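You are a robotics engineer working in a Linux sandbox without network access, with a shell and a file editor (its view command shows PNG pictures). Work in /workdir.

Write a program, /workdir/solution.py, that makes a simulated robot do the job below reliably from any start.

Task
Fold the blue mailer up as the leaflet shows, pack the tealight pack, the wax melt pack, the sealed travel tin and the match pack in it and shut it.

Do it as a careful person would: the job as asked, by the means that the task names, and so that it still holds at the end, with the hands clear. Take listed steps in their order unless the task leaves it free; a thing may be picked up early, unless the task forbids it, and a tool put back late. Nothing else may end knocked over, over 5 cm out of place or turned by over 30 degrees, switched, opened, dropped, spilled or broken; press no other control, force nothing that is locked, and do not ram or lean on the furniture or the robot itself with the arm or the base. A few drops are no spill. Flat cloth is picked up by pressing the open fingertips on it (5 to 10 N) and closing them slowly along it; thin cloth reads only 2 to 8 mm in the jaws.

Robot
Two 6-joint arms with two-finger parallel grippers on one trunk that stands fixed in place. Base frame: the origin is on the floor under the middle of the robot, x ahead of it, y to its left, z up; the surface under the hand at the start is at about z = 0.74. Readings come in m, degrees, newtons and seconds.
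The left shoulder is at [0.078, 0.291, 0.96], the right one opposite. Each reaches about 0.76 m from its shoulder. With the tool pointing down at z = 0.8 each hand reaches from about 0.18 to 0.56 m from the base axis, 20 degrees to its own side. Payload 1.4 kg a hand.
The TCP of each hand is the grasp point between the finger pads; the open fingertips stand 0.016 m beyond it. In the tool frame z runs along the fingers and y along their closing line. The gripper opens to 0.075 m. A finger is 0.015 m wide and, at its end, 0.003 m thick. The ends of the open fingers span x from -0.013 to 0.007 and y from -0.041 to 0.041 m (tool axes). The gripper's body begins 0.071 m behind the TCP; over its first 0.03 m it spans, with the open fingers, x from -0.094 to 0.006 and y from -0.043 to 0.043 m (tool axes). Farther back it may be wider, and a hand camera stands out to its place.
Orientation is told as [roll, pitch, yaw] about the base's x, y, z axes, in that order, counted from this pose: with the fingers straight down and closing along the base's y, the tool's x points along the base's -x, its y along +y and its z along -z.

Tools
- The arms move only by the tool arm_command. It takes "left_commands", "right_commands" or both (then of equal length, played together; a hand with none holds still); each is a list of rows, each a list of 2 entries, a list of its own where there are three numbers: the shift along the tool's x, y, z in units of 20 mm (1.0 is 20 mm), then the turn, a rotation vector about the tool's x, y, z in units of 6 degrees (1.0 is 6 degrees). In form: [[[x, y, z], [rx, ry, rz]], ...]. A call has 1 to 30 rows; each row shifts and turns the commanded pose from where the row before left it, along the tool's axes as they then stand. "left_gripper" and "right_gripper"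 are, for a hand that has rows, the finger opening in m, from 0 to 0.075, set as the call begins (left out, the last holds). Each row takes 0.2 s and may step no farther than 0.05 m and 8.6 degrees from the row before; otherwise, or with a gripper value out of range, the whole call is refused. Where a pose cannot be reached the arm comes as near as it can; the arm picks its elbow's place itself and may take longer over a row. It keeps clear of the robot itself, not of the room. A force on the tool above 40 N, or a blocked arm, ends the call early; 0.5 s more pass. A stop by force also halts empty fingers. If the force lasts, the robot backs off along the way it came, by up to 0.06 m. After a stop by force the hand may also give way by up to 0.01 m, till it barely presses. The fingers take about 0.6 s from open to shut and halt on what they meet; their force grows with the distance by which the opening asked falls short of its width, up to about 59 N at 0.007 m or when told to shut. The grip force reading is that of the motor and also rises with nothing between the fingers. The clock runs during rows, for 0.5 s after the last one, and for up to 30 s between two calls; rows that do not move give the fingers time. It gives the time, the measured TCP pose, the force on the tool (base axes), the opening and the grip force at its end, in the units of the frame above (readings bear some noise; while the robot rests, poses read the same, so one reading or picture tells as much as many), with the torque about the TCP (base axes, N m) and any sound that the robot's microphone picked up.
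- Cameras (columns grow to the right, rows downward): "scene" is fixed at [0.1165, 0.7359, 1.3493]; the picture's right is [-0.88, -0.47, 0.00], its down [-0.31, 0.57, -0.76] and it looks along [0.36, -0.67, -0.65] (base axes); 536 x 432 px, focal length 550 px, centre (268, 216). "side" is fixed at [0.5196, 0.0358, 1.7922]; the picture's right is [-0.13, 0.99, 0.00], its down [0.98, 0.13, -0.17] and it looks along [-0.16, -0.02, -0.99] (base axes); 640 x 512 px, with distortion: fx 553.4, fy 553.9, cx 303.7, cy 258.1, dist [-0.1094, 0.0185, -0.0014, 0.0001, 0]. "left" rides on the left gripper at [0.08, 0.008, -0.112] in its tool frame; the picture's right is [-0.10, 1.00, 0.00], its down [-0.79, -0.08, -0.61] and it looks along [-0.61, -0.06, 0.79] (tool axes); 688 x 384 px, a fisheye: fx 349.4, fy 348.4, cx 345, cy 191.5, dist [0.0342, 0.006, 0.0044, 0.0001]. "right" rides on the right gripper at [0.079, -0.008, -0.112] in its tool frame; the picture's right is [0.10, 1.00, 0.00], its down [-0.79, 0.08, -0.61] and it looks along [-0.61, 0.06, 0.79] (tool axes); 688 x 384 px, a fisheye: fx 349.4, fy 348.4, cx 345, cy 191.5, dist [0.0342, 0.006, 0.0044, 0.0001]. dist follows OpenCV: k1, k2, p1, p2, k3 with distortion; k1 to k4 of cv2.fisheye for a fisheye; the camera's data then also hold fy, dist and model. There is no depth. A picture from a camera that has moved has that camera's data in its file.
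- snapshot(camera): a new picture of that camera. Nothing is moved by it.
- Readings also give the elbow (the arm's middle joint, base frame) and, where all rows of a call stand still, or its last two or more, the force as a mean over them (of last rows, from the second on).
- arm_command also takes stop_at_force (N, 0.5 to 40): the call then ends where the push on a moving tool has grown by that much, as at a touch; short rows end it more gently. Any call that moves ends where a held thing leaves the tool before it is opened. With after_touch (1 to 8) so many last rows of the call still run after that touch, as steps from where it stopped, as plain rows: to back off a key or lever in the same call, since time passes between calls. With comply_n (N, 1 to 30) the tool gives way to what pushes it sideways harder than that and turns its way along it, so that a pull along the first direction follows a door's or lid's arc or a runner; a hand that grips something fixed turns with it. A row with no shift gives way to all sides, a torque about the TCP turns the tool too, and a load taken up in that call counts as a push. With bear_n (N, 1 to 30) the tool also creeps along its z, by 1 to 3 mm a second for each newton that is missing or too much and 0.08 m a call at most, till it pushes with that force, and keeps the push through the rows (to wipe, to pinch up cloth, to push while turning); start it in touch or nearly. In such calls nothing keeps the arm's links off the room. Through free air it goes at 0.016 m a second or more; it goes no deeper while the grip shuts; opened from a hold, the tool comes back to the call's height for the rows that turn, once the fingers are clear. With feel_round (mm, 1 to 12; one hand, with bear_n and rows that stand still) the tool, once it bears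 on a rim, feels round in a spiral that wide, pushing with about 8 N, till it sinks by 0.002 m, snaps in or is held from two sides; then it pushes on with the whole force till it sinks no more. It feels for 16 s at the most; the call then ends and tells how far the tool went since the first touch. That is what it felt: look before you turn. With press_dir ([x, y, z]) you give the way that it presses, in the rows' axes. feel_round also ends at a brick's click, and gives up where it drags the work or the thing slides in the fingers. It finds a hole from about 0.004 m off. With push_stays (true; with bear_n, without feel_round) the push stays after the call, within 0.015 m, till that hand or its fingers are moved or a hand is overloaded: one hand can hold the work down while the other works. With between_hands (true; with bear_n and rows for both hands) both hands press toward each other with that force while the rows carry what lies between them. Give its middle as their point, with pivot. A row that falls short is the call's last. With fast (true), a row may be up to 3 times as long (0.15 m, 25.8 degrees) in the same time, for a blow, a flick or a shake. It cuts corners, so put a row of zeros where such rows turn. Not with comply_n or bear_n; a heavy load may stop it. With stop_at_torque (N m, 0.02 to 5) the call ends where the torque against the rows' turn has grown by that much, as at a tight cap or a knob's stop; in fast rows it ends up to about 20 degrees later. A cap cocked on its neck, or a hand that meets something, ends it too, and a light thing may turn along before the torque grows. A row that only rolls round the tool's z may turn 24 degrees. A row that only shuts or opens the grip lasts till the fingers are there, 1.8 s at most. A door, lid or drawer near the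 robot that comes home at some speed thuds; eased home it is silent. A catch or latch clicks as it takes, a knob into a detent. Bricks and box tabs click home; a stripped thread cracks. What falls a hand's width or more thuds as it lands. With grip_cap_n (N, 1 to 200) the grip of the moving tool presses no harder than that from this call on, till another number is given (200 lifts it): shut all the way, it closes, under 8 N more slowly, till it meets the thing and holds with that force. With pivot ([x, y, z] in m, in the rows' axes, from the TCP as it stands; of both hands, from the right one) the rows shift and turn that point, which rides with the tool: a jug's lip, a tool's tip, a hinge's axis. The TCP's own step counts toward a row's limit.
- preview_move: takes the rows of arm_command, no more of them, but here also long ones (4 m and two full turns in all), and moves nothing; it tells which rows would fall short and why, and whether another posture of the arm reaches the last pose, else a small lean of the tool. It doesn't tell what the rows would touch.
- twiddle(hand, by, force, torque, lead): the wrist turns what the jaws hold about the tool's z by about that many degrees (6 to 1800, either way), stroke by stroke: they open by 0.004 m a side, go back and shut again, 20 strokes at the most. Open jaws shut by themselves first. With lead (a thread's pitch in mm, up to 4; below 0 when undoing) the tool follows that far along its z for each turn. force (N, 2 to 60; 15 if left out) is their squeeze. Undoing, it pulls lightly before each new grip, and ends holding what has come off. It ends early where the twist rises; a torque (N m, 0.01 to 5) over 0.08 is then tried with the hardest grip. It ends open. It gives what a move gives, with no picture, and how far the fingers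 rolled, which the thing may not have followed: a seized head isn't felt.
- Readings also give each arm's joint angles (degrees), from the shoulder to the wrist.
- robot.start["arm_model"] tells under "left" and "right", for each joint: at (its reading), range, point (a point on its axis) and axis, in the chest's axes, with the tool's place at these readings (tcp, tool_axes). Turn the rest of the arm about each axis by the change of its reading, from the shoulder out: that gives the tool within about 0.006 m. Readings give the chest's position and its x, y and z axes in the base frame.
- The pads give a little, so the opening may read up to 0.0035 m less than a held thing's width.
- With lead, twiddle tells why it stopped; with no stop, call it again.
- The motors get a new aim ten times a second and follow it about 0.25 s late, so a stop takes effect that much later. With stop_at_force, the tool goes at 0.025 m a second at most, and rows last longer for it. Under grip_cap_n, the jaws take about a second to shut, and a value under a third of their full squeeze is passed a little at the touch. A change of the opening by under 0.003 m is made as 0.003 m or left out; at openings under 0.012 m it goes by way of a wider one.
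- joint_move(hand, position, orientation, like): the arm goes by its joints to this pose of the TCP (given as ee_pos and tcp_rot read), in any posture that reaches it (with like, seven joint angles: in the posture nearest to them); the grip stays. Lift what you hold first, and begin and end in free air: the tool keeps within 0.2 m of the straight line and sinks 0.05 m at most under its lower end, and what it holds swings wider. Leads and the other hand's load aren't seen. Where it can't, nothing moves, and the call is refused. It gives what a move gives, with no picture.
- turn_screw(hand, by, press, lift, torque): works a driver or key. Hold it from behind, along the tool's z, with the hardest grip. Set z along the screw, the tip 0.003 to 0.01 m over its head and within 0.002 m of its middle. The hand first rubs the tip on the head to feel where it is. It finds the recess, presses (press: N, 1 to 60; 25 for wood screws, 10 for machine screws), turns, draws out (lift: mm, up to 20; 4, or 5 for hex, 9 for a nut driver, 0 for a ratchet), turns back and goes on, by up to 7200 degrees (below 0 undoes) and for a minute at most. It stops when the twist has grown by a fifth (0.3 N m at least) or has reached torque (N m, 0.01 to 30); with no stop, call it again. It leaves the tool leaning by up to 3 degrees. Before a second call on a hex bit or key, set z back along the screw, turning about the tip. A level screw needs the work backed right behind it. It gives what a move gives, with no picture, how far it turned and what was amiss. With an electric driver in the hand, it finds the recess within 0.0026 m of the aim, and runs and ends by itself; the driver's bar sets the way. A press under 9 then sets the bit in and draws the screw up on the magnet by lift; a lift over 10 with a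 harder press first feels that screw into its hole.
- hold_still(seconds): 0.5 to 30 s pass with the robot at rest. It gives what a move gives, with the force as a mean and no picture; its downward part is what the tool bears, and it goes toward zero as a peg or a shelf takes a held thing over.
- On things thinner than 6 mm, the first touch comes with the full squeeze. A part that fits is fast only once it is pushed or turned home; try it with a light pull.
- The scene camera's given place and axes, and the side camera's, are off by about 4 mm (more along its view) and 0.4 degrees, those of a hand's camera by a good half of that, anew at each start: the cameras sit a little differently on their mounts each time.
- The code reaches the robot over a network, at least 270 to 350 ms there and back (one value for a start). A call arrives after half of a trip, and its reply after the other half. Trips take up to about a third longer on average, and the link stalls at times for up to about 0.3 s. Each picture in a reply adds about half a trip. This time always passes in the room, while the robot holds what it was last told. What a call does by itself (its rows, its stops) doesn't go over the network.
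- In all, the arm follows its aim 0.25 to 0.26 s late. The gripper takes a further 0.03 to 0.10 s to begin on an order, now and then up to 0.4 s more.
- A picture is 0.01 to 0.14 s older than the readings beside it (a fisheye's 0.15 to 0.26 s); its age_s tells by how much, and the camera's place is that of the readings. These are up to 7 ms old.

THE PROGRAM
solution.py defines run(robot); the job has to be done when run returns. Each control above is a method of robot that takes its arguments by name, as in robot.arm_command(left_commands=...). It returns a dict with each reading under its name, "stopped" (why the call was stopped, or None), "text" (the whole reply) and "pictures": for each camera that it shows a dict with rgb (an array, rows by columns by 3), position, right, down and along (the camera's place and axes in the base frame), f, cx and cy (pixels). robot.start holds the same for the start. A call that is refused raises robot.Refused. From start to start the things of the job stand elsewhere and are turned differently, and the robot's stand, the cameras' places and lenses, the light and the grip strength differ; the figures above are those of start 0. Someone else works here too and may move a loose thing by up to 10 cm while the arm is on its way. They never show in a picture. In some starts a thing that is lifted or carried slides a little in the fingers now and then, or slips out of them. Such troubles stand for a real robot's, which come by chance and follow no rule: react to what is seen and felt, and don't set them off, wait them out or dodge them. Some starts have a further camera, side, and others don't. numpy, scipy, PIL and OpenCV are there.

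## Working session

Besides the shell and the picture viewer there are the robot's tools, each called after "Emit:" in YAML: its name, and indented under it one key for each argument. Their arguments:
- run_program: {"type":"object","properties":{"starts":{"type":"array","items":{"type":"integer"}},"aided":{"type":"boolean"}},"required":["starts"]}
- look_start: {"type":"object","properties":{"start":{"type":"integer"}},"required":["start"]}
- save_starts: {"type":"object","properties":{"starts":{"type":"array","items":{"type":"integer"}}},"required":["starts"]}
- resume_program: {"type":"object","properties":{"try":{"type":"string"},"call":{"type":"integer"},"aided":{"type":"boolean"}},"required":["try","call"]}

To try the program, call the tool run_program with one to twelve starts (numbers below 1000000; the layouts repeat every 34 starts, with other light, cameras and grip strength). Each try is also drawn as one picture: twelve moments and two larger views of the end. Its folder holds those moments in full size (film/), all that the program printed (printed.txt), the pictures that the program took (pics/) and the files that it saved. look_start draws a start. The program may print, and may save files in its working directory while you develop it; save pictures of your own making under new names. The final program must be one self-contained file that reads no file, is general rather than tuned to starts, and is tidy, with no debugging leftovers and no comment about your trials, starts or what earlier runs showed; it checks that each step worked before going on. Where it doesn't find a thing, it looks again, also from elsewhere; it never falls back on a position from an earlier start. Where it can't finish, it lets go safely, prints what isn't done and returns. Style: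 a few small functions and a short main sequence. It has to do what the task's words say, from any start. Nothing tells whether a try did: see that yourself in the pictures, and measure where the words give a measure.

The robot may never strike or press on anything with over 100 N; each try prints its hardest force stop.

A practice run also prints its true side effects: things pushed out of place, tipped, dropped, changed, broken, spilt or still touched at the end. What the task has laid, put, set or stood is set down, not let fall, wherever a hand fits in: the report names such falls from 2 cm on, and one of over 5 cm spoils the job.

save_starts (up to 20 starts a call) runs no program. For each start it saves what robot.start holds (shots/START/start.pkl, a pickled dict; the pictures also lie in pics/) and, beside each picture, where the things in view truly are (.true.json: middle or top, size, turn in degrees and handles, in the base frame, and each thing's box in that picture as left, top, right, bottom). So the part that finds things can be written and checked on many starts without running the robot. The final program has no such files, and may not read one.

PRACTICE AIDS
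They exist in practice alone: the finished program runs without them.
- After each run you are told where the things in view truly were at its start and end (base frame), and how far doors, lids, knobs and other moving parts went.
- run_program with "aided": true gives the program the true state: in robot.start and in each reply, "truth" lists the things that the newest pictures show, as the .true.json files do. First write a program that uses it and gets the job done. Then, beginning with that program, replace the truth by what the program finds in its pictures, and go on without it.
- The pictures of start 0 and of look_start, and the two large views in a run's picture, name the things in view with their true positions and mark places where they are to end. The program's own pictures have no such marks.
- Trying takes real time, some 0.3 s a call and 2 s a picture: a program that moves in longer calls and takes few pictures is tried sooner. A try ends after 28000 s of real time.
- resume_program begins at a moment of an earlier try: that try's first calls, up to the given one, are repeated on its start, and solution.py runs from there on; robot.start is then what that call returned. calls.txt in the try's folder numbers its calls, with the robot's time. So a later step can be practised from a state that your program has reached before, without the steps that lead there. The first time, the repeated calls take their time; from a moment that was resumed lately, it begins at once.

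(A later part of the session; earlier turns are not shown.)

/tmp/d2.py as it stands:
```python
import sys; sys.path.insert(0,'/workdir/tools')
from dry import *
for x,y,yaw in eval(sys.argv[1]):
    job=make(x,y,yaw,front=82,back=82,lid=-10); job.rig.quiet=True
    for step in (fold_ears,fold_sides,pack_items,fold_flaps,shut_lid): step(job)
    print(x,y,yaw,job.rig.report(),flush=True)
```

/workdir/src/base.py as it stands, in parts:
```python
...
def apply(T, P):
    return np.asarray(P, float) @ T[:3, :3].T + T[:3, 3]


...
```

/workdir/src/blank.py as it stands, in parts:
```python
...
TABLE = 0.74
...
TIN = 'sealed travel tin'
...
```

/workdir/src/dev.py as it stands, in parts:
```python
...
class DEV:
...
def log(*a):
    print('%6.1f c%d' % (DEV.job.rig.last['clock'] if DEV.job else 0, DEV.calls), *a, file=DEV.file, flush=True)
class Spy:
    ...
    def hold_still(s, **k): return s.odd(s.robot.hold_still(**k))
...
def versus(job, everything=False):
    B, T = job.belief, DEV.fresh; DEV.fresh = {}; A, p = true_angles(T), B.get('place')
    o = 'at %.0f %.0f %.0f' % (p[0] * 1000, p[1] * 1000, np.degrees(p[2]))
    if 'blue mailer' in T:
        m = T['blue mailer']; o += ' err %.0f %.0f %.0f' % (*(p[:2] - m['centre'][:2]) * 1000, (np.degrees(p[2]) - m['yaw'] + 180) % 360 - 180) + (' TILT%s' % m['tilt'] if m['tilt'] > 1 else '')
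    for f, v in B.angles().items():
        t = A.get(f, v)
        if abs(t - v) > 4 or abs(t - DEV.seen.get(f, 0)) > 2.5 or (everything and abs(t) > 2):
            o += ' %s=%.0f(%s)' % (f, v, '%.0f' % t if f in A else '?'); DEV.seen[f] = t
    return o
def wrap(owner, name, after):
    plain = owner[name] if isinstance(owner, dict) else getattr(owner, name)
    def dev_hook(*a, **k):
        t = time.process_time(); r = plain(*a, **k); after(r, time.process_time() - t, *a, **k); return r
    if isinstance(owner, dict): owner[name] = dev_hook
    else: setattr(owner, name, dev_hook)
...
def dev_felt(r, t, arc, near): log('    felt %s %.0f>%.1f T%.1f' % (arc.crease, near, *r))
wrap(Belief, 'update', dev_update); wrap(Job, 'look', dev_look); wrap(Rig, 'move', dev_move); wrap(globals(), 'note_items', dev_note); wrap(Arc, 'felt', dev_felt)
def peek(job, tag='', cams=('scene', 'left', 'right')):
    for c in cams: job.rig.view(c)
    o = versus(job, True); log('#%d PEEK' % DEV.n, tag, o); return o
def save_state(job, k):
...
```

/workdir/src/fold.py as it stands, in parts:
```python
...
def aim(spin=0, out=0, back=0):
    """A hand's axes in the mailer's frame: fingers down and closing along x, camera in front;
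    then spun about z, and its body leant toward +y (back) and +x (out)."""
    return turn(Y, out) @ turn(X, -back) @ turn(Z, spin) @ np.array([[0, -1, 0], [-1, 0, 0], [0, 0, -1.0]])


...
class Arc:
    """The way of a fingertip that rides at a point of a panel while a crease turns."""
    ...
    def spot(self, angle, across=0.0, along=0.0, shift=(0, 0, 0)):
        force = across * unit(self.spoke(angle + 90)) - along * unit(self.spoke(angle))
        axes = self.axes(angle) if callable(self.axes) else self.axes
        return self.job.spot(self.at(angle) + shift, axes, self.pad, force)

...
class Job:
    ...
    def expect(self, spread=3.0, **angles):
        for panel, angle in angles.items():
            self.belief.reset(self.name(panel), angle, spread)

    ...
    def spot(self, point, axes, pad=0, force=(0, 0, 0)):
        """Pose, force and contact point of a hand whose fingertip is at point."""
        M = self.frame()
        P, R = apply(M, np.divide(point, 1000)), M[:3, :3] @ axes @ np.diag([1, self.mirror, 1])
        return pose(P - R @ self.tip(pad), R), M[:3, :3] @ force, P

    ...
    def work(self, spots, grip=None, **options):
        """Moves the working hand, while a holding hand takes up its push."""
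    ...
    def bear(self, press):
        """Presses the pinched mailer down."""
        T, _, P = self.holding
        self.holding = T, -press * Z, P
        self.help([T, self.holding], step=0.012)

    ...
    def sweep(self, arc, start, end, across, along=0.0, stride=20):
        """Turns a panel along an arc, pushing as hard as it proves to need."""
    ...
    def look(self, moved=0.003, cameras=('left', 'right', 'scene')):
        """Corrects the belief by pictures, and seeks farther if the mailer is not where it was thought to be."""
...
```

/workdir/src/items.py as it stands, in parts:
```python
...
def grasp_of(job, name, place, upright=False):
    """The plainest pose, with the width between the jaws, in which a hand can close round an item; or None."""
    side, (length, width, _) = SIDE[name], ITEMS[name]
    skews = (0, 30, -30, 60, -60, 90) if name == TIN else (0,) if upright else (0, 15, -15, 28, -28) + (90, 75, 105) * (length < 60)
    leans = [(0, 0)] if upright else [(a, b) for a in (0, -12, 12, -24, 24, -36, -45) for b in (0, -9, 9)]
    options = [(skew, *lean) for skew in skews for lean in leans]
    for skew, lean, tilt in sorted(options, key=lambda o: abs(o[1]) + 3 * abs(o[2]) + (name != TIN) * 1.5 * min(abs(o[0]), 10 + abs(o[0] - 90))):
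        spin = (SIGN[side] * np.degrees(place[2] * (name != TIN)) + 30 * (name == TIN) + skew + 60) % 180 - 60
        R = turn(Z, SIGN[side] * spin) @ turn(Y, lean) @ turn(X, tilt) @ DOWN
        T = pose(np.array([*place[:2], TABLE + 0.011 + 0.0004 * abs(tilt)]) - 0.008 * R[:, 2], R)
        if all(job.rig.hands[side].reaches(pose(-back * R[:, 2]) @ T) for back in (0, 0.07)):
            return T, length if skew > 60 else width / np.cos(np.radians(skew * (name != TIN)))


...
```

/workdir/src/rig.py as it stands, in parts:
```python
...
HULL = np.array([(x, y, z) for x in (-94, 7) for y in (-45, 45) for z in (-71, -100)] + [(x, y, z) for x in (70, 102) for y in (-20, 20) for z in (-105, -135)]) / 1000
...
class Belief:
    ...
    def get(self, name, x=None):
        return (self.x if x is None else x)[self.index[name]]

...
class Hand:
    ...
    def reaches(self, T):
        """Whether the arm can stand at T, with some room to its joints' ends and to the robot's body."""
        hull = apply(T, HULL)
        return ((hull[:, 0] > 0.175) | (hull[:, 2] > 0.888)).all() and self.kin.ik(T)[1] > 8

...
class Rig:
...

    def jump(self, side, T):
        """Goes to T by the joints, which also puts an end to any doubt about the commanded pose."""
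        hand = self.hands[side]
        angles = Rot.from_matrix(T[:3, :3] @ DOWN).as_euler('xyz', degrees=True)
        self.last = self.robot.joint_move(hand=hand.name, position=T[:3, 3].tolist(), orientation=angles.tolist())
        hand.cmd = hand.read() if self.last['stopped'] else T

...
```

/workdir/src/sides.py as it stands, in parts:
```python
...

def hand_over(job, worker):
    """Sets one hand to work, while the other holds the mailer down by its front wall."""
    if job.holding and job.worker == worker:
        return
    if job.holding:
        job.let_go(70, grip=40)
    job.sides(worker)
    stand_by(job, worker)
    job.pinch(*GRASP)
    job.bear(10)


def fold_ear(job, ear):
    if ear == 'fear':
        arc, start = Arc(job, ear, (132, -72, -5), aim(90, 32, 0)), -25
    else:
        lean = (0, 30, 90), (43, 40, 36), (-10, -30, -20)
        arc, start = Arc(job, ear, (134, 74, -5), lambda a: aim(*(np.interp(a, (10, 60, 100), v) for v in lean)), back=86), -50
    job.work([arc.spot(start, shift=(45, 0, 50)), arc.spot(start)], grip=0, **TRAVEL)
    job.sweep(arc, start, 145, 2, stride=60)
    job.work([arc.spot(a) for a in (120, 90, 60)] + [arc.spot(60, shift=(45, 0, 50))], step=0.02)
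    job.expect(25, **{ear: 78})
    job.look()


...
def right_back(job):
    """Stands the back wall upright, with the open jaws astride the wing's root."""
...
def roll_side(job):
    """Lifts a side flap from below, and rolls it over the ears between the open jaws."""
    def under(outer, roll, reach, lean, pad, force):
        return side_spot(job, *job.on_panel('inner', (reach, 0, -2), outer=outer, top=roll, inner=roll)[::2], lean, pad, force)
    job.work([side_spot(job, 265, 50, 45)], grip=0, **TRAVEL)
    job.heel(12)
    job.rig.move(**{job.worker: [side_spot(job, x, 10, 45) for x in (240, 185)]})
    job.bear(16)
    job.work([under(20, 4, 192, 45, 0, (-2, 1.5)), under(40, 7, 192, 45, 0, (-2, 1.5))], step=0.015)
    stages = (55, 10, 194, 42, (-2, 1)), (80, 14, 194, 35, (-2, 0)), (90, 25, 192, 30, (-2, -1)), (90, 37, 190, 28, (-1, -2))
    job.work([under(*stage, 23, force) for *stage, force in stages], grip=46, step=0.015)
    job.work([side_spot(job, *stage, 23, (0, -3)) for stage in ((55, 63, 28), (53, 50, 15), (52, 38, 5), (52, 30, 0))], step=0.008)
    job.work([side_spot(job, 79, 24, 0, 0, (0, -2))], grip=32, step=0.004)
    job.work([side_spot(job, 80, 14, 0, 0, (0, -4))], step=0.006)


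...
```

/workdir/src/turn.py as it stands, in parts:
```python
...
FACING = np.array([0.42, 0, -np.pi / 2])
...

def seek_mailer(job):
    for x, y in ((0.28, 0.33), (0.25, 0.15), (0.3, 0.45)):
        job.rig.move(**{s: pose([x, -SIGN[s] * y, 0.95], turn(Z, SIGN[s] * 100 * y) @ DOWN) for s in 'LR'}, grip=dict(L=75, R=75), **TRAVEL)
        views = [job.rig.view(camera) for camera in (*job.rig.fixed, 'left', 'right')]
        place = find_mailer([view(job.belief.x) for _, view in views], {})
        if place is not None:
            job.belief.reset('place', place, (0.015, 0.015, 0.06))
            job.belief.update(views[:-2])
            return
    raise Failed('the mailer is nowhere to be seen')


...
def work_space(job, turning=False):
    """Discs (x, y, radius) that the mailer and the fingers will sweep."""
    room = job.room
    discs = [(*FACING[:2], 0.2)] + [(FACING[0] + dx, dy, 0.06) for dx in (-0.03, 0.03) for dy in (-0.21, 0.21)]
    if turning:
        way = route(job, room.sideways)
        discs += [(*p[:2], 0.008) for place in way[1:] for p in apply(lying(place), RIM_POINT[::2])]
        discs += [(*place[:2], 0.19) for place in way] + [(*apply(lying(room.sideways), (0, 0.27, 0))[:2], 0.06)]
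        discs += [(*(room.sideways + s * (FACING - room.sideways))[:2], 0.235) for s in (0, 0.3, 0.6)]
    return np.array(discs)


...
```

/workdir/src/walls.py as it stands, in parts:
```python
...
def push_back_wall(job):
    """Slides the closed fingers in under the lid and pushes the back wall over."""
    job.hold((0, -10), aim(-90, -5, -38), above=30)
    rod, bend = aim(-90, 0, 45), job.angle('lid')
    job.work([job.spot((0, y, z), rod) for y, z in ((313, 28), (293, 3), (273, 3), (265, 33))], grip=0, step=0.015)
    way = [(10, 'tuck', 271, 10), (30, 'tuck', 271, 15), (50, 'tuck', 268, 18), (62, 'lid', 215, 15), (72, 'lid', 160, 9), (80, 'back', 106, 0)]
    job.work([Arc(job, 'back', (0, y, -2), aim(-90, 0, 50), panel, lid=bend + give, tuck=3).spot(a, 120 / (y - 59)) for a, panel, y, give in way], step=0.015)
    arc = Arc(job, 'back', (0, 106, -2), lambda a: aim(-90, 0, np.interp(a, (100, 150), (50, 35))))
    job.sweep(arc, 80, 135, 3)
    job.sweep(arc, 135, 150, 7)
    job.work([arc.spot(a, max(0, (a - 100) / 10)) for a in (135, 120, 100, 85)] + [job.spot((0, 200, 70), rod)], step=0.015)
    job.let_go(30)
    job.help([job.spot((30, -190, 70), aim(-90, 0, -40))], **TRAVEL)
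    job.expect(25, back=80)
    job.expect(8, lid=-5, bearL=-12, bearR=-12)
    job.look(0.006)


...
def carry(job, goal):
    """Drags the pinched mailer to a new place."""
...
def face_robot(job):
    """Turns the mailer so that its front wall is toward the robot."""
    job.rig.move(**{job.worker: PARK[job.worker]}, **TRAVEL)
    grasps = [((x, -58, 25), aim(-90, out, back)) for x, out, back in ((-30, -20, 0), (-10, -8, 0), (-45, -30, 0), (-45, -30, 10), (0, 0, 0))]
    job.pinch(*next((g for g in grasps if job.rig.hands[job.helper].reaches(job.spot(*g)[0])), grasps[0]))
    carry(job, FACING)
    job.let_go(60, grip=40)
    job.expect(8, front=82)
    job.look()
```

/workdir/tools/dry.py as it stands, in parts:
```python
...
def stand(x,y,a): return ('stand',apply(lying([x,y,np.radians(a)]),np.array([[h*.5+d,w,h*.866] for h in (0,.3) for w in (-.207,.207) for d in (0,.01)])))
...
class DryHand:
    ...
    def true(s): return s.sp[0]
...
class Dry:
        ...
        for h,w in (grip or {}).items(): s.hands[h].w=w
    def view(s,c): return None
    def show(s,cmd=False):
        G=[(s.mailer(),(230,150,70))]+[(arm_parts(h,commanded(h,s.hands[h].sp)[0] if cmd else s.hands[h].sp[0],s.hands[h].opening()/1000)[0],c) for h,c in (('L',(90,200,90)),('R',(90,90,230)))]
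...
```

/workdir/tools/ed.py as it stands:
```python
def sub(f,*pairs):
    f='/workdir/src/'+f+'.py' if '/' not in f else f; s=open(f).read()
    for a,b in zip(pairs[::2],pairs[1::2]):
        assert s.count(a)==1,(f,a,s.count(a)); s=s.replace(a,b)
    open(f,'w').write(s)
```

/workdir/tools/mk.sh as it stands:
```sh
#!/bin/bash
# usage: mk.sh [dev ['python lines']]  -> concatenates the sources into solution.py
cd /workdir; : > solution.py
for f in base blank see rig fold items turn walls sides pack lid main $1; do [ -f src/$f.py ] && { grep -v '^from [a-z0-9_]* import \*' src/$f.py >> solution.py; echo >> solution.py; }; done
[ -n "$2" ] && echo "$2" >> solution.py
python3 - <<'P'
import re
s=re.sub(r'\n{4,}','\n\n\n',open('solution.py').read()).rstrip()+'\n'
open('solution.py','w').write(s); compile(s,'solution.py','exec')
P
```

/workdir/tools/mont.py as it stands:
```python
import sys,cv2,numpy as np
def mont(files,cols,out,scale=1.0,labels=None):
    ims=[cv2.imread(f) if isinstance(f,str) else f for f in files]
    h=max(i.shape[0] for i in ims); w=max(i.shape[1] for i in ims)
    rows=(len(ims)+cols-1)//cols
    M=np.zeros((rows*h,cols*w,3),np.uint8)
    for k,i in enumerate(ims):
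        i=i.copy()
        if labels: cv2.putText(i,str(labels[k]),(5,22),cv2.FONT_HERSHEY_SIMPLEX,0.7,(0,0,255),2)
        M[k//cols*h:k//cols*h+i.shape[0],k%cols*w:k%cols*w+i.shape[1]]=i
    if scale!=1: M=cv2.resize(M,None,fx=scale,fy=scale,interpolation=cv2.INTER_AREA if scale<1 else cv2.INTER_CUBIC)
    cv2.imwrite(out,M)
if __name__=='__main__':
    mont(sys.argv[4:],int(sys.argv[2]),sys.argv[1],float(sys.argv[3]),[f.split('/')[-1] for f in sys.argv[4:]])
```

```bash
cd /workdir; cut -c1-200 runs/055_start3/log.txt | sed 's/| L [^|]*|/|/' ; cat tools/logs.py | head -30
```

```text
 342.4 c199 ===== fold_sides
 344.8 c200   fold_sides/right_back  | R 103 85 84 e 4 1 -1 F -0.5 0.2 -0.2 w75.0
 344.8 c201 #1 PEEK  at 431 -4 269 err -7 4 0 front=90(90) back=79(75) lid=-7(-2) tuck=2(?) fearL=73(77) bearL=75(75) fearR=72(?) bearR=71(74)
 349.0 c202   fold_sides/right_back  | R 102 20 82 e 3 -4 -3 F -0.6 -0.3 -0.3 w75.0
 349.0 c203 #2 PEEK  at 431 -4 269 err -7 4 0 front=90(90) back=79(?) lid=-7(?) tuck=2(?) fearL=73(77) bearL=75(75) fearR=72(78) bearR=71(74) wingR=0(3)
 351.9 c204   fold_sides/right_back  | R 159 47 88 e -2 -0 2 F 0.1 -0.1 -0.2 w75.0
 351.9 c205 #3 PEEK  at 431 -4 269 err -7 4 0 front=90(90) back=79(?) lid=-7(?) tuck=2(?) fearL=73(77) bearL=75(75) fearR=72(?) bearR=71(74)
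 351.9 c208 #6 LOOK fold_sides/right_back n363 ag0.97 at 431 -3 269 err -7 5 0 back=90(?) fearL=73(77) bearR=69(74) 0.6s
 357.4 c209   fold_sides/roll_side  | R 262 -11 54 e -3 4 4 F -0.6 -0.1 -0.9 w0.0
 357.4 c210 #7 PEEK  at 431 -3 269 err -7 5 0 front=90(90) back=90(87) lid=-5(?) tuck=2(?) fearL=73(77) bearL=75(75) fearR=72(?) bearR=69(?) wingR=0(?)
 360.0 c211   roll_side/heel  | L -62 -61 53 e -4 -2 -3 F 0.5 -0.5 0.5 w2.1
 360.0 c212 #8 PEEK  at 431 -3 269 err -2 1 0 TILT12 front=90(84) back=90(85) lid=-5(?) tuck=2(?) outerL=0(5) topL=0(2) fearL=73(77) bearL=75(75) fearR=72(78) bearR=69(?)
 362.5 c213   fold_sides/roll_side  | R 191 -15 7 e 6 -0 -3 F -1.1 0.3 -0.4 w0.0
 362.5 c214 #9 PEEK  at 431 -3 269 err -2 1 0 TILT12 front=90(84) back=90(?) lid=-5(?) tuck=2(?) outerL=0(5) topL=0(2) fearL=73(77) bearL=75(75) fearR=72(78) bearR=69(74)
 365.8 c215   roll_side/bear  | L -52 -62 25 e -3 -4 0 F 0.4 1.4 -17.2 w2.1
 367.9 c216   fold_sides/roll_side  | R 165 -14 67 e -0 1 -2 F -1.3 0.1 1.7 w0.0
 367.9 c217 #10 PEEK  at 431 -3 269 err -5 3 0 front=90(89) back=90(?) lid=-5(?) tuck=2(?) outerL=0(1) fearL=73(77) bearL=75(75) outerR=0(19) topR=0(41) innerR=0(13) fearR=72(79) bearR=69(74)
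 371.1 c218   fold_sides/roll_side  | R 86 -16 63 e 6 -1 -3 F -2.0 0.5 -2.5 w46.1
 371.1 c219 #11 PEEK  at 431 -3 269 err -5 3 0 front=90(90) back=90(?) lid=-5(?) tuck=2(?) fearL=73(77) bearL=75(75) outerR=0(10) topR=0(118) innerR=0(11) fearR=72(78) bearR=69(75)
 374.2 c220   fold_sides/roll_side  | R 80 -18 28 e 5 -3 -2 F 0.2 0.2 -2.6 w46.1
 374.2 c221 #12 PEEK  at 431 -3 269 err -5 3 0 front=90(90) back=90(84) lid=-5(?) tuck=2(?) fearL=73(77) bearL=75(75) outerR=0(0) topR=0(143) innerR=0(10) fearR=72(88) bearR=69(88)
 375.9 c222   fold_sides/roll_side  | R 85 -18 24 e 6 -3 -0 F -0.8 0.5 -3.0 w32.0
 375.9 c223 #13 PEEK  at 431 -3 269 err -5 3 0 front=90(90) back=90(?) lid=-5(?) tuck=2(?) fearL=73(77) bearL=75(75) topR=0(149) innerR=0(9) fearR=72(94) bearR=69(93)
 378.0 c224   fold_sides/roll_side  | R 82 -18 16 e 2 -3 2 F -0.3 1.0 -5.9 w32.0
 378.0 c225 #14 PEEK  at 431 -3 269 err -5 3 0 front=90(90) back=90(84) lid=-5(?) tuck=2(?) fearL=73(77) bearL=75(75) topR=0(157) innerR=0(10) fearR=72(104) bearR=69(102)
 380.6 c226   fold_sides/latch_side  | R 87 -15 19 e -1 -0 7 F -0.6 1.9 -4.3 w2.2
 380.6 c227 #15 PEEK  at 431 -3 269 err -8 5 1 front=90(89) back=90(?) lid=-5(?) tuck=2(?) fearL=73(77) bearL=75(75) topR=0(114) innerR=0(58) fearR=72(94) bearR=69(94)
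 382.3 c228   fold_sides/latch_side  | R 85 -13 19 e -5 2 3 F 0.2 0.6 -1.2 w6.4
 382.3 c229 #16 PEEK  at 431 -3 269 err -8 6 1 front=90(89) back=90(84) lid=-5(?) tuck=2(?) fearL=73(77) bearL=75(75) topR=0(121) innerR=0(42) fearR=72(94) bearR=69(91)
 386.2 c230   fold_sides/latch_side  | R 81 -15 4 e -9 -0 -8 F 2.3 -2.3 -11.4 w6.2
 386.2 c231 #17 PEEK  at 431 -3 269 err -7 6 1 front=90(89) back=90(84) lid=-5(?) tuck=2(?) fearL=73(77) bearL=75(75) topR=0(127) innerR=0(50) fearR=72(100) bearR=69(100)
 388.7 c232   fold_sides/latch_side  | R 82 -12 15 e -8 3 -1 F 1.6 -1.3 2.4 w6.4
 388.7 c233 #18 PEEK  at 431 -3 269 err -7 6 1 front=90(89) back=90(83) lid=-5(?) tuck=2(?) fearL=73(77) bearL=75(75) outerR=0(2) topR=0(92) innerR=0(28) fearR=72(98) bearR=69(76)
 393.6 c234   fold_sides/latch_side  | R 95 -34 2 e 5 -19 -10 F 1.7 0.5 -24.4 w6.7
 393.6 c235 #19 PEEK  at 431 -3 269 err -7 6 1 front=90(89) back=90(?) lid=-5(?) tuck=2(?) fearL=73(77) bearL=75(75) topR=0(89) innerR=0(28) fearR=72(81) bearR=69(74)
 396.5 c236   fold_sides/latch_side  | R 94 -21 11 e 4 -6 -5 F -0.1 -0.1 1.5 w9.3
 396.5 c237 #20 PEEK  at 431 -3 269 err -7 6 1 front=90(89) back=90(?) lid=-5(?) tuck=2(?) fearL=73(77) bearL=75(75) outerR=0(2) topR=0(89) innerR=0(28) fearR=72(82) bearR=69(74)
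 400.6 c238   fold_sides/latch_side  | R 94 -31 4 e 4 -16 -8 F 1.3 1.1 -18.9 w8.8
 400.6 c239 #21 PEEK  at 431 -3 269 err -7 7 1 front=90(89) back=90(?) lid=-5(?) tuck=2(?) fearL=73(77) bearL=75(75) topR=0(89) innerR=0(28) fearR=72(82) bearR=69(74)
 404.5 c240   fold_sides/latch_side  | R 93 -20 8 e 3 -5 -4 F 0.0 0.2 1.2 w8.8
 404.5 c241 #22 PEEK  at 431 -3 269 err -7 7 1 front=90(89) back=90(?) lid=-5(?) tuck=2(?) fearL=73(77) bearL=75(75) outerR=0(2) topR=0(89) innerR=0(28) fearR=72(86) bearR=69(74)
 406.5 c242   fold_sides/latch_side  | R 91 -18 9 e 1 -3 -3 F -0.0 -0.2 1.1 w34.7
 406.5 c243 #23 PEEK  at 431 -3 269 err -7 7 1 front=90(89) back=90(?) lid=-5(?) tuck=2(?) fearL=73(77) bearL=75(75) topR=0(84) innerR=0(26) fearR=72(78) bearR=69(74)
 409.2 c244   fold_sides/latch_side  | R 119 -16 107 e -1 -1 -3 F -0.2 -1.1 1.6 w34.7
 409.2 c245 #24 PEEK  at 431 -3 269 err -7 7 1 front=90(89) back=90(?) lid=-5(?) tuck=2(?) fearL=73(77) bearL=75(75) topR=0(84) innerR=0(26) fearR=72(78) bearR=69(74)
 409.2 c245 FAILED a side wall does not click home
 409.2 c248 #27 PEEK failed at 431 -3 269 err -7 7 1 front=90(89) back=90(?) lid=-5(?) tuck=2(?) fearL=73(77) bearL=75(75) topR=0(84) innerR=0(26) fearR=72(78) bearR=69(74)
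import sys,glob,pickle; sys.path.insert(0,'/workdir/src'); sys.path.insert(0,'/workdir/tools')
from base import *
from mont import mont
def folder(run):
    run,_,start=str(run).partition('.')
    return sorted(glob.glob('/workdir/runs/%s%s'%('*' if run=='-' else '%03d_'%int(run),'start'+start if start else '*')))[-1]
def entry(run,i):
    L=pickle.load(open(folder(run)+'/log_%03d.pkl'%i,'rb'))
    if L['pic']['rgb'].ndim<3: L['pic']['rgb']=cv2.imdecode(L['pic']['rgb'],1)[...,::-1].copy()
    return L
if __name__=='__main__':
    # logs.py cols scale RUN:i,j RUN:k-l ...
    a=sys.argv; ims=[];lab=[]
    for spec in a[3:]:
        run,idx=spec.split(':')
        for part in idx.split(','):
            r=[int(v) for v in part.split('-')]
            for i in range(r[0],r[-1]+1):
                L=entry(run,i); ims.append(L['pic']['rgb'][...,::-1]); lab.append(f"{run}:{i} {L['tag'].split('/')[-1]}")
    mont(ims,int(a[1]),'/workdir/view/a.png',float(a[2]),lab)
```

```bash
cd /workdir; cat > /tmp/e.py <<'E'
import sys; sys.path.insert(0,'/workdir/tools')
from ed import sub
sub('rig',"    def jump(self, side, T):","""    def pause(self, seconds):
        self.last = self.robot.hold_still(seconds=seconds)

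    def jump(self, side, T):""")
sub('sides',"""    job.sweep(arc, start, 145, 2, stride=60)
""","""    job.sweep(arc, start, 145, 2, stride=60)
    job.work([arc.spot(end, 2.5)], step=0.008)
    job.rig.pause(4)
""","arc, start = Arc(job, ear, (132, -72, -5), aim(90, 32, 0)), -25","arc, start, end = Arc(job, ear, (132, -72, -5), aim(90, 32, 0)), -25, 158",
"arc, start = Arc(job, ear, (134","arc, start, end = Arc(job, ear, (134","back=86), -50","back=86), -50, 170","{ear: 78}","{ear: 88}")
sub('walls',"    job.sweep(arc, 135, 150, 7)\n","    job.sweep(arc, 135, 150, 7)\n    job.rig.pause(6)\n")
sub('/workdir/tools/dry.py',"    def view(s,c): return None","    def view(s,c): return None\n    def pause(s,t): pass")
sub('dev',"wrap(Belief, 'update', dev_update);","def dev_pause(r, t, rig, s):\n    if 'pause' in DEV.peeks: peek(DEV.job, 'paused', DEV.cams)\nwrap(Rig, 'pause', dev_pause); wrap(Belief, 'update', dev_update);")
sub('dev',"""        if abs(t - v) > 4 or abs(t - DEV.seen.get(f, 0)) > 2.5 or (everything and abs(t) > 2):""","""        if (f in A or everything > 1) and ((abs(t - v) > 4 and everything != 1) or abs(t - DEV.seen.get(f, 0)) > 2.5 or (everything > 1 and abs(t) > 2)):""",
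"o = versus(job, True);","o = versus(job, 2 if tag in ('end', 'failed') else 1);")
E
python3 /tmp/e.py; python3 /tmp/d2.py "[(0.42,0,-90),(0.43,0,-91)]"; tools/mk.sh dev 'DEV.stop="fold_sides"; DEV.resume="054"; DEV.peeks=("pause","right_back","roll_side","latch_side")'
```

```text
0.42 0 -90 fold_ear:29.stand=4 pick:71.stand=0 pack_item:39.stand=5
0.43 0 -91 fold_ear:29.stand=0 pick:71.stand=0 pack_item:39.stand=5
```

Emit:
resume_program:
  try: "054_start3"
  call: 146
  aided: true

```text
start 3: the program ran to its end; ended at 503 s after 157 calls; force stops 0; side effects: none; picture: runs/056_start3/film.png
truly, at the start (base frame, m): blue mailer middle [0.454, -0.006, 0.741], turned -91.0 degrees; tealight pack middle [0.342, 0.173, 0.749], turned 23.0 degrees; blue mailer inside top [0.458, -0.006, 0.743], turned -91.0 degrees; wax melt pack middle [0.633, 0.259, 0.749], turned -49.0 degrees; sealed travel tin middle [0.413, -0.314, 0.75], turned -1.0 degrees; match pack middle [0.582, -0.28, 0.748], turned 88.0 degrees; blue mailer left front ear middle [0.369, 0.111, 0.741], turned to -0.0 degrees (shut 90.0, open 0.0); blue mailer front wall middle [0.367, -0.005, 0.741], turned to 0.0 degrees (shut 90.0, open 0.0); blue mailer left outer wall middle [0.456, 0.117, 0.741], turned to -0.0 degrees (shut 90.0, open 0.0); blue mailer left wall top middle [0.457, 0.149, 0.741], turned to 0.0 degrees (shut 90.0, open 0.0); blue mailer left inner wall middle [0.457, 0.181, 0.741], turned to 0.0 degrees (shut 90.0, open 0.0); blue mailer left back ear middle [0.543, 0.109, 0.741], turned to 0.0 degrees (shut 90.0, open 0.0); blue mailer right front ear middle [0.366, -0.121, 0.741], turned to -0.0 degrees (shut 90.0, open 0.0); blue votive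 cup middle [0.44, -0.56, 0.766], turned -90.0 degrees; blue mailer back wall middle [0.543, -0.007, 0.741], turned to -0.0 degrees (shut 90.0, open 0.0); blue mailer right outer wall middle [0.453, -0.128, 0.741], turned to -0.0 degrees (shut 90.0, open 0.0)
truly, at the end (base frame, m): blue mailer middle [0.441, -0.011, 0.741], turned -92.0 degrees; tealight pack middle [0.487, 0.301, 0.749], turned -29.0 degrees; blue mailer inside top [0.445, -0.011, 0.743], turned -92.0 degrees; wax melt pack middle [0.633, 0.259, 0.749], turned -49.0 degrees; sealed travel tin middle [0.413, -0.314, 0.75], turned -1.0 degrees; match pack middle [0.582, -0.28, 0.748], turned 88.0 degrees; blue mailer left wall top middle [0.445, 0.08, 0.8], turned to 80.3 degrees (shut 90.0, open 0.0); blue mailer right wall top middle [0.438, -0.101, 0.8], turned to 80.2 degrees (shut 90.0, open 0.0); blue mailer right front ear middle [0.405, -0.099, 0.769], turned to 89.5 degrees (shut 90.0, open 0.0); blue mailer front wall middle [0.382, -0.008, 0.77], turned to 89.8 degrees (shut 90.0, open 0.0); blue mailer left lid wing middle [0.507, 0.09, 0.858], turned to 0.0 degrees (shut 90.0, open 0.0); blue mailer right inner wall middle [0.438, -0.097, 0.772], turned to 99.0 degrees (shut 90.0, open 0.0); blue mailer left front ear middle [0.412, 0.081, 0.769], turned to 89.5 degrees (shut 90.0, open 0.0); blue mailer right outer wall middle [0.438, -0.104, 0.771], turned to 89.6 degrees (shut 90.0, open 0.0); blue mailer left outer wall middle [0.445, 0.083, 0.771], turned to 89.6 degrees (shut 90.0, open 0.0); blue mailer left inner wall middle [0.445, 0.076, 0.772], turned to 98.8 degrees (shut 90.0, open 0.0)
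truly, parts that move: blue mailer left front ear turns from 90 (shut) to 0 (open) degrees: -0 at the start, -20.9 to 165.7 on the way, 89.5 at the end; blue mailer front wall turns from 90 (shut) to 0 (open) degrees: 0 at the start, 0 to 144.1 on the way, 89.8 at the end; blue mailer left outer wall turns from 90 (shut) to 0 (open) degrees: -0 at the start, -0 to 90.6 on the way, 89.6 at the end; blue mailer left wall top turns from 90 (shut) to 0 (open) degrees: 0 at the start, 0 to 99 on the way, 80.3 at the end; blue mailer left inner wall turns from 90 (shut) to 0 (open) degrees: 0 at the start, 0 to 107.9 on the way, 98.8 at the end; blue mailer left back ear turns from 90 (shut) to 0 (open) degrees: 0 at the start, -34.7 to 166.1 on the way, 89.5 at the end; blue mailer right front ear turns from 90 (shut) to 0 (open) degrees: -0 at the start, -20.9 to 165.6 on the way, 89.5 at the end; blue mailer back wall turns from 90 (shut) to 0 (open) degrees: -0 at the start, -0 to 148.6 on the way, 88.1 at the end
resumed before fold_ears clock 241.7 243.0 ee off 0.0006
END 501.1 at 434 -4 269 err -7 7 1 front=90(90) back=90(?) lid=-3(?) tuck=3(?) outerL=90(90) topL=80(80) innerL=99(99) fearL=90(90) bearL=90(?) outerR=90(90) topR=80(80) innerR=99(99) fearR=90(90) bearR=90(?) wingR=0(?)
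```

```bash
cd /workdir; cat > tools/lg.sh <<'E'
#!/bin/bash
# lg.sh RUN.START [from-step] [grep-pattern]: the log without the holder's part
r=${1%%.*}; s=${1#*.}; f=$(ls -d /workdir/runs/$(printf %03d $((10#$r)))_start$s)/log.txt
awk -v k="===== ${2:-}" 'index($0,k){f=1} f' $f | grep -E "${3:-.}" | sed -E 's/^ *([0-9]+)\.[0-9] /\1 /; s/  +/ /g; s/; the commanded pose is now the measured one//; s/ at [-0-9]+ [-0-9]+ [-0-9]+ err/ err/; s/ [0-9.]+s$//; s/ [a-z_]+\// /' | cut -c1-${W:-170}
E
chmod +x tools/lg.sh; tools/lg.sh 56.3 "" "LOOK|PEEK|!!|FAIL|latch_side|roll_side" | sed -E 's/\| L [^|]*\| R/| R/'
```

```text
247 c151 #3 LOOK pinch n298 ag0.95 err -7 6 0 front=89(84) fearL=-9(-7) fearR=-8(-7)
275 c162 #4 PEEK paused err -9 7 1 front=90(90) back=80(70) bearL=162(166)
280 c166 #7 LOOK fold_ear n311 ag0.92 err -6 6 1 bearL=99(97)
299 c173 #8 PEEK paused err -7 6 1 fearL=148(166)
303 c177 #11 LOOK fold_ear n294 ag0.95 err -7 5 0 back=80(70) fearL=92(98)
314 c185 #14 LOOK pinch n322 ag0.92 err -7 5 0 front=88(85) fearL=91(98)
341 c196 #15 PEEK paused err -7 5 0 front=90(90) bearR=157(172)
346 c200 #18 LOOK fold_ear n247 ag0.92 err -7 5 1 bearR=96(101)
366 c207 #19 PEEK paused err -8 4 -0 fearR=149(166)
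369 c211 #22 LOOK fold_ear n251 ag0.96 err -7 5 0 fearR=94(98) bearR=96(101)
374 c213 #23 PEEK err -7 5 0
378 c215 #24 PEEK err -7 5 0 wingR=0(3)
381 c217 #25 PEEK err -7 5 0
381 c220 #28 LOOK right_back n392 ag0.97 err -7 4 0
386 c221 roll_side | R 265 -12 52 e 0 3 2 F -0.6 0.2 -1.0 w0.0
386 c222 #29 PEEK err -7 4 0 back=88(87)
389 c223 heel | L -63 -61 52 e -4 -2 -4 F 0.4 -0.4 0.9 w2.2
391 c224 roll_side | R 190 -16 6 e 5 -1 -4 F -1.0 1.0 -0.1 w0.0
391 c225 #30 PEEK err -3 1 1 TILT11 front=90(86) outerL=0(5)
394 c226 bear | L -54 -59 29 e -3 -1 4 F 1.2 1.9 -19.4 w2.2
396 c227 roll_side | R 164 -15 71 e -1 0 2 F -1.8 0.4 0.6 w0.0
396 c228 #31 PEEK err -7 4 1 front=90(90) outerL=0(1) outerR=0(41) topR=0(8) innerR=0(7)
400 c229 roll_side | R 82 -16 70 e 3 -1 4 F -2.8 2.4 -6.4 w46.1
400 c230 #32 PEEK err -7 4 1 outerR=0(91) topR=0(45) innerR=0(14)
403 c231 roll_side | R 73 -15 31 e -2 0 1 F 1.4 0.6 -3.0 w46.1
403 c232 #33 PEEK err -7 4 1 outerR=0(87) topR=0(84) innerR=0(49) fearR=94(94) bearR=102(90)
405 c233 roll_side | R 79 -14 29 e -0 1 5 F -0.0 1.5 -4.6 w32.2
405 c234 #34 PEEK err -7 4 1 topR=0(98)
407 c235 roll_side | R 79 -17 14 e -1 -2 -0 F 0.6 0.5 -4.0 w32.2
407 c236 #35 PEEK err -7 4 1 innerR=0(57) fearR=94(90)
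409 c237 latch_side | R 90 -15 13 e 2 0 1 F 0.0 1.3 -1.4 w8.3
409 c238 #36 PEEK err -8 4 1 outerR=0(90) topR=0(75) innerR=0(105)
411 c239 latch_side | R 90 -15 14 e -0 -0 -2 F 0.4 0.0 1.2 w9.0
411 c240 #37 PEEK err -8 4 1
411 c241 !! latch_side heard: click, click
415 c241 latch_side | R 89 -16 13 e -1 -1 1 F 0.9 0.9 -18.4 w9.1
415 c242 #38 PEEK err -8 4 1 topR=0(80) innerR=0(100)
418 c243 latch_side | R 90 -15 12 e -0 0 0 F 0.5 0.1 0.1 w9.1
418 c244 #39 PEEK err -8 4 1
421 c245 latch_side | R 92 -15 12 e 2 -0 0 F 0.2 0.2 -0.2 w35.0
421 c246 #40 PEEK err -8 4 1
423 c247 latch_side | R 122 -14 107 e 2 1 -3 F -0.2 -0.4 1.2 w35.0
423 c248 #41 PEEK err -8 4 1
423 c251 #44 LOOK fold_sides n387 ag0.98 err -7 5 1
436 c259 #47 LOOK pinch n381 ag0.98 err -5 9 1
446 c263 roll_side | R -54 -55 28 e -4 3 3 F 0.9 0.7 -12.4 w2.1
446 c264 #48 PEEK err -14 11 1
449 c265 heel | R -64 -61 50 e -5 -3 -5 F 0.5 0.2 1.1 w2.1
451 c266 roll_side | L 188 -16 9 e 3 -1 -1 F -0.4 0.2 -0.2 w0.0
451 c267 #49 PEEK err -6 14 2 TILT11
455 c268 bear | R -54 -58 29 e -4 0 4 F 0.7 1.0 -18.9 w2.1
457 c269 roll_side | R -54 -58 29 e -4 -0 4 F 1.6 1.1 -21.4 w2.1
457 c270 #50 PEEK err -11 10 1 outerL=0(42) topL=0(8) innerL=0(7)
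460 c271 roll_side | R -55 -58 28 e -5 0 3 F 1.2 1.1 -20.0 w2.1
460 c272 #51 PEEK err -11 10 1 outerL=0(91) topL=0(44) innerL=0(13)
463 c273 roll_side | R -54 -58 28 e -4 -0 3 F 0.7 1.1 -18.8 w2.1
463 c274 #52 PEEK err -11 10 1 topL=0(99) innerL=0(28)
465 c275 roll_side | R -54 -58 28 e -4 -0 3 F 0.7 1.1 -18.8 w2.1
465 c276 #53 PEEK err -11 10 1 innerL=0(47) fearL=97(95) bearL=100(94)
468 c277 roll_side | R -54 -58 28 e -4 -0 3 F 0.7 1.1 -18.8 w2.1
468 c278 #54 PEEK err -11 10 1 innerL=0(57)
470 c279 latch_side | R -54 -58 28 e -4 -0 3 F 0.7 1.1 -18.9 w2.1
470 c280 #55 PEEK err -11 10 1 topL=0(72) innerL=0(108) fearL=97(90) bearL=100(90)
472 c281 latch_side | R -54 -58 28 e -4 -0 3 F 0.7 1.1 -18.8 w2.1
472 c282 #56 PEEK err -11 10 1
475 c283 latch_side | R -54 -58 28 e -4 -0 3 F 0.7 1.0 -18.8 w2.1
475 c284 #57 PEEK err -11 10 1 topL=0(79) innerL=0(101)
478 c285 latch_side | R -54 -58 28 e -4 -0 3 F 0.7 1.1 -18.8 w2.1
478 c286 #58 PEEK err -11 10 1
478 c287 !! latch_side heard: click, click
483 c287 latch_side | R -54 -58 28 e -4 0 3 F 0.6 1.0 -18.7 w2.1
483 c288 #59 PEEK err -11 10 1
488 c289 latch_side | R -54 -58 28 e -4 -0 3 F 0.7 1.1 -18.8 w2.1
488 c290 #60 PEEK err -11 10 1
490 c291 latch_side | R -54 -58 28 e -4 -0 3 F 0.7 1.1 -18.8 w2.1
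490 c292 #61 PEEK err -11 10 1
492 c293 latch_side | R -54 -58 28 e -4 -0 3 F 0.7 1.1 -18.8 w2.1
492 c294 #62 PEEK err -11 10 1
492 c297 #65 LOOK fold_sides n278 ag0.98 err -7 7 1
501 c303 #68 PEEK end err -7 7 1 front=90(90) back=90(?) lid=-3(?) tuck=3(?) outerL=90(90) topL=80(80) innerL=99(99) fearL=90(90) bearL=90(?) outerR=90(90) topR=80(80) in
```

```bash
cd /workdir
ls runs/056_start3/*.pkl | grep state; python3 - <<'E'
import json,glob
d=json.load(open(glob.glob('/workdir/shots/16/pics/*scene*.true.json')[0]))
T=d if isinstance(d,list) else d.get('things',d)
print([t['name'] for t in T if not t['name'].startswith('blue mailer ')])
print([t for t in T if 'leaf' in t['name'] or 'stand' in t['name']])
E
cat /tmp/plan.py; python3 - <<'E'
import sys; sys.path.insert(0,'/workdir/tools')
import cv2,glob
from mont import mont
ims=[cv2.imread(glob.glob('/workdir/shots/%d/pics/*scene.png'%s)[0]) for s in (16,18,3,7,24,30)]
mont(ims,3,'/workdir/view/a.png',0.8,[str(s) for s in (16,18,3,7,24,30)])
E
```

```text
runs/056_start3/state_fold_ears_c146.pkl
runs/056_start3/state_fold_sides_c211.pkl
runs/056_start3/state_pack_items_c300.pkl
['blue mailer', 'tealight pack', 'wax melt pack', 'sealed travel tin', 'match pack']
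[]
import sys,json,glob,pickle,time; sys.path.insert(0,'/workdir/src'); sys.path.insert(0,'/workdir/tools')
from model import *
from turn import *
class H:
    def __init__(s,h): s.kin=KIN[h]
    reaches=Hand.reaches
class R_: pass
for s in range(34):
    T={}
    for f in glob.glob(f'shots/{s}/pics/*.true.json'):
        for t in json.load(open(f))['things']: T[t['name']]=t
    pl=lambda t:np.array([*t['centre'][:2],np.radians(t['yaw'])])
    rig=R_(); rig.belief=Belief(); rig.hands={h:H(h) for h in 'LR'}; job=Job(rig); rig.belief.reset('place',pl(T['blue mailer']),0.01)
    job.items={n:pl(T[n]) for n in ITEMS}; job.room=Room(rig.belief.get('place'),job.items); busy=work_space(job,True)
    o='%2d mid%.2f'%(s,job.room.middle)
    for n in sorted(ITEMS, key=lambda name: -abs(job.items[name][1])):
        g=grasp_of(job,n,job.items[n]); u=grasp_of(job,n,job.items[n],True); w=in_the_way(footprint(n,job.items[n]),busy)
        if g is None: o+=' !!%s NOGRASP'%n[:3]
        elif u is None: o+=' %s:lean%.0f'%(n[:3],np.degrees(np.arccos(-g[0][2,2])))
        if w:
            p=next(free_spots(job,n,busy),None)
            if p is None: o+=' !!%s NOSPOT'%n[:3]
            else: job.items[n]=p; o+=' %s>%.2f,%.2f'%(n[:3],p[0],p[1])
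    goal=job.room.sideways; o+=' |'
    for k in range(5):
        way=route(job,goal)
        if (abs(way[-1] - way[0]) < (0.012, 0.025, 0.11)).all(): break
        P=list(nook_pairs(way[0])); L=[leads(job,p,way) for p in P]; i=int(np.argmax(L)); gapLR=99
        for place in way[:L[i]:3]+[way[max(L[i]-1,0)]]:
            A={h:arm_parts(h,finger_at(h,apply(lying(place),P[i][h][0])),0)[0] for h in 'LR'}
            gapLR=min([gapLR]+[c[0] for c in clearance(A['L'],A['R'],0.06)[:1]])
        o+=' p%d:%d/%d'%(i,L[i],len(way))+(' LR%d'%gapLR if gapLR<99 else '')
        if L[i]<2: o+=' !!STUCK'; break
        rig.belief.reset('place',way[L[i]-1],0.01)
    print(o,flush=True)
```

View /workdir/view/a.png

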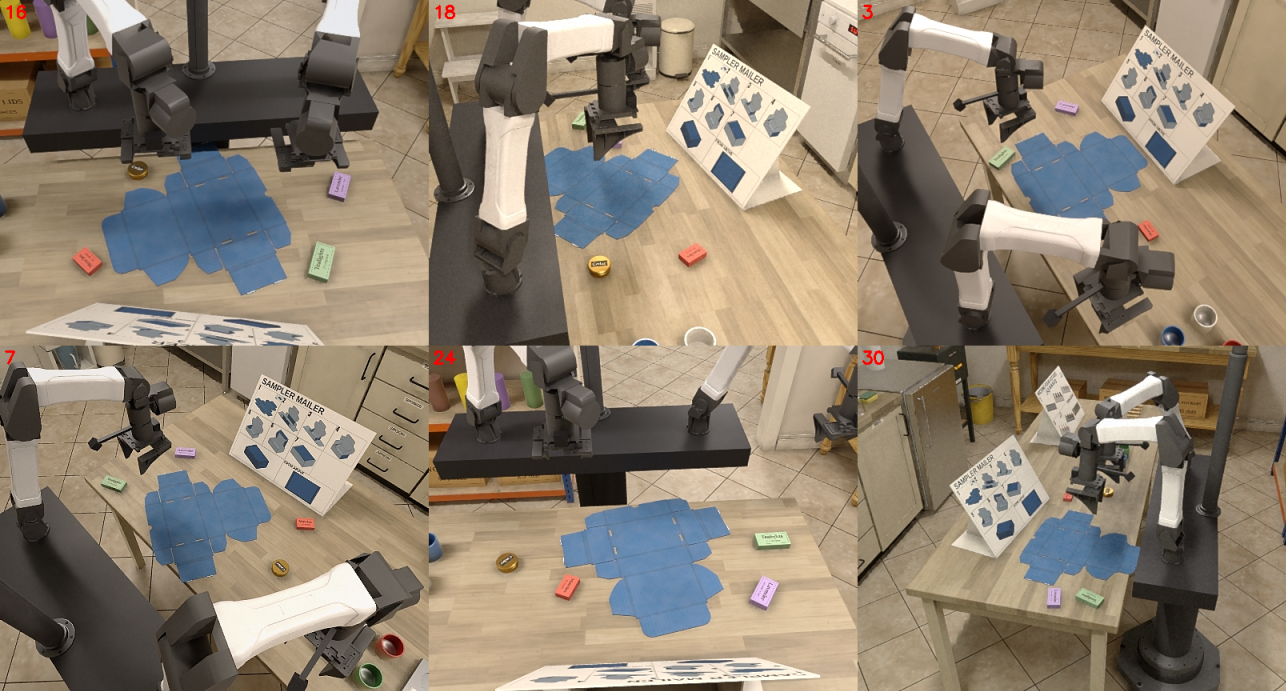

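```bash
cd /workdir; cat > /tmp/e.py <<'E'
import sys; sys.path.insert(0,'/workdir/tools')
from ed import sub
sub('sides',"job.rig.pause(4)","job.rig.pause(2.5)","{ear: 88}","{ear: 92}",
"""    job.work([under(20, 4, 192, 45, 0, (-2, 1.5)), under(40, 7, 192, 45, 0, (-2, 1.5))], step=0.015)
""","""    job.work([under(20, 4, 192, 45, 0, (-2, 1.5)), under(40, 7, 192, 45, 0, (-2, 1.5))], step=0.015)
    job.expect(8, outer=40, top=8, inner=7)
    job.look(0.005)
""",
"""        hand_over(job, worker)
        if not job.latched:
            right_back(job)
""","""        hand_over(job, worker)
        if not job.latched:
            carry(job, FACING)
            job.bear(10)
            job.look()
            right_back(job)
""")
sub('walls',"    carry(job, FACING)\n","    carry(job, FACING - 0.028 * X)\n")
sub('turn',"for dx in (-0.03, 0.03)","for dx in (-0.05, 0.03)",
"""

def seek_mailer""","""
    def admits(self, T):
        \"\"\"Whether a hand at T keeps off the slope of the leaflet's stand.\"\"\"
        x, y, z = apply(T, HULL).T
        return ((x < self.far - 0.005 + 0.58 * (z - TABLE)) | (abs(y) > 0.33)).all()


def seek_mailer""")
sub('items',"""    for skew, lean, tilt in sorted(options, key=lambda o: abs(o[1]) + 3 * abs(o[2]) + (name != TIN) * 1.5 * min(abs(o[0]), 10 + abs(o[0] - 90))):
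""","""    options.sort(key=lambda o: abs(o[1]) + 3 * abs(o[2]) + (name != TIN) * 1.5 * min(abs(o[0]), 10 + abs(o[0] - 90)))
    for skew, lean, tilt in options:
""","if all(job.rig.hands[side].reaches(pose","if job.room.admits(T) and all(job.rig.hands[side].reaches(pose")
sub('/tmp/plan.py',"o='%2d mid%.2f'%(s,job.room.middle)","o='%2d far%.2f'%(s,job.room.far)")
E
python3 /tmp/e.py; python3 /tmp/plan.py | cut -d'|' -f1 | paste - - | column -t -s$'\t' | cut -c1-220;  tools/mk.sh dev 'DEV.resume="056"; DEV.peeks=("set_down",)'
```

```text
bash: column: command not found
```

Emit:
resume_program:
  try: "056_start3"
  call: 300
  aided: true

```text
start 3: the program ran to its end; ended at 617 s after 63 calls; force stops 0; side effects: sp lights on the floor; sp tin is still touched; picture: runs/057_start3/film.png
truly, at the start (base frame, m): blue mailer middle [0.454, -0.006, 0.741], turned -91.0 degrees; tealight pack middle [0.342, 0.173, 0.749], turned 23.0 degrees; blue mailer inside top [0.458, -0.006, 0.743], turned -91.0 degrees; wax melt pack middle [0.633, 0.259, 0.749], turned -49.0 degrees; sealed travel tin middle [0.413, -0.314, 0.75], turned -1.0 degrees; match pack middle [0.582, -0.28, 0.748], turned 88.0 degrees; blue mailer left front ear middle [0.369, 0.111, 0.741], turned to -0.0 degrees (shut 90.0, open 0.0); blue mailer front wall middle [0.367, -0.005, 0.741], turned to 0.0 degrees (shut 90.0, open 0.0); blue mailer left outer wall middle [0.456, 0.117, 0.741], turned to -0.0 degrees (shut 90.0, open 0.0); blue mailer left wall top middle [0.457, 0.149, 0.741], turned to 0.0 degrees (shut 90.0, open 0.0); blue mailer left inner wall middle [0.457, 0.181, 0.741], turned to 0.0 degrees (shut 90.0, open 0.0); blue mailer left back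 ear middle [0.543, 0.109, 0.741], turned to 0.0 degrees (shut 90.0, open 0.0); blue mailer right front ear middle [0.366, -0.121, 0.741], turned to -0.0 degrees (shut 90.0, open 0.0); blue votive cup middle [0.44, -0.56, 0.766], turned -90.0 degrees; blue mailer back wall middle [0.543, -0.007, 0.741], turned to -0.0 degrees (shut 90.0, open 0.0); blue mailer right outer wall middle [0.453, -0.128, 0.741], turned to -0.0 degrees (shut 90.0, open 0.0)
truly, at the end (base frame, m): blue mailer middle [0.192, -0.138, 0.11], turned -146.0 degrees; tealight pack middle [0.408, -0.325, 0.009], turned -119.0 degrees; blue mailer inside top [0.192, -0.139, 0.105], turned -146.0 degrees; wax melt pack middle [0.342, -0.052, 0.749], turned -67.0 degrees; sealed travel tin middle [0.333, -0.132, 0.829], turned 82.0 degrees; match pack middle [0.582, -0.28, 0.748], turned 88.0 degrees; blue votive cup middle [0.44, -0.56, 0.766], turned -90.0 degrees
truly, parts that move: blue mailer left front ear turns from 90 (shut) to 0 (open) degrees: -0 at the start, -7 to 165.7 on the way, 89.5 at the end; blue mailer front wall turns from 90 (shut) to 0 (open) degrees: 0 at the start, 0 to 90 on the way, 89.6 at the end; blue mailer left outer wall turns from 90 (shut) to 0 (open) degrees: -0 at the start, -0 to 90.6 on the way, 89.6 at the end; blue mailer left wall top turns from 90 (shut) to 0 (open) degrees: 0 at the start, 0 to 99 on the way, 80.4 at the end; blue mailer left inner wall turns from 90 (shut) to 0 (open) degrees: 0 at the start, 0 to 107.9 on the way, 98.7 at the end; blue mailer left back ear turns from 90 (shut) to 0 (open) degrees: 0 at the start, -11.1 to 166.1 on the way, 89.5 at the end; blue mailer right front ear turns from 90 (shut) to 0 (open) degrees: -0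 at the start, -7 to 165.6 on the way, 89.5 at the end; blue mailer back wall turns from 90 (shut) to 0 (open) degrees: -0 at the start, -0 to 91.3 on the way, 91.3 at the end
resumed before pack_items clock 501.1 501.1 ee off 0.0002
FAILED in pack_items at 613.5 the mailer does not look as it should
at 322 -96 293 err 130 42 79 TILT104 front=91(?) back=90(?) lid=-3(?) tuck=3(?) outerL=90(?) topL=80(?) innerL=99(?) fearL=90(?) bearL=90(?) outerR=90(?) topR=80(?) innerR=99(?) fearR=90(?) bearR=90(?)
```

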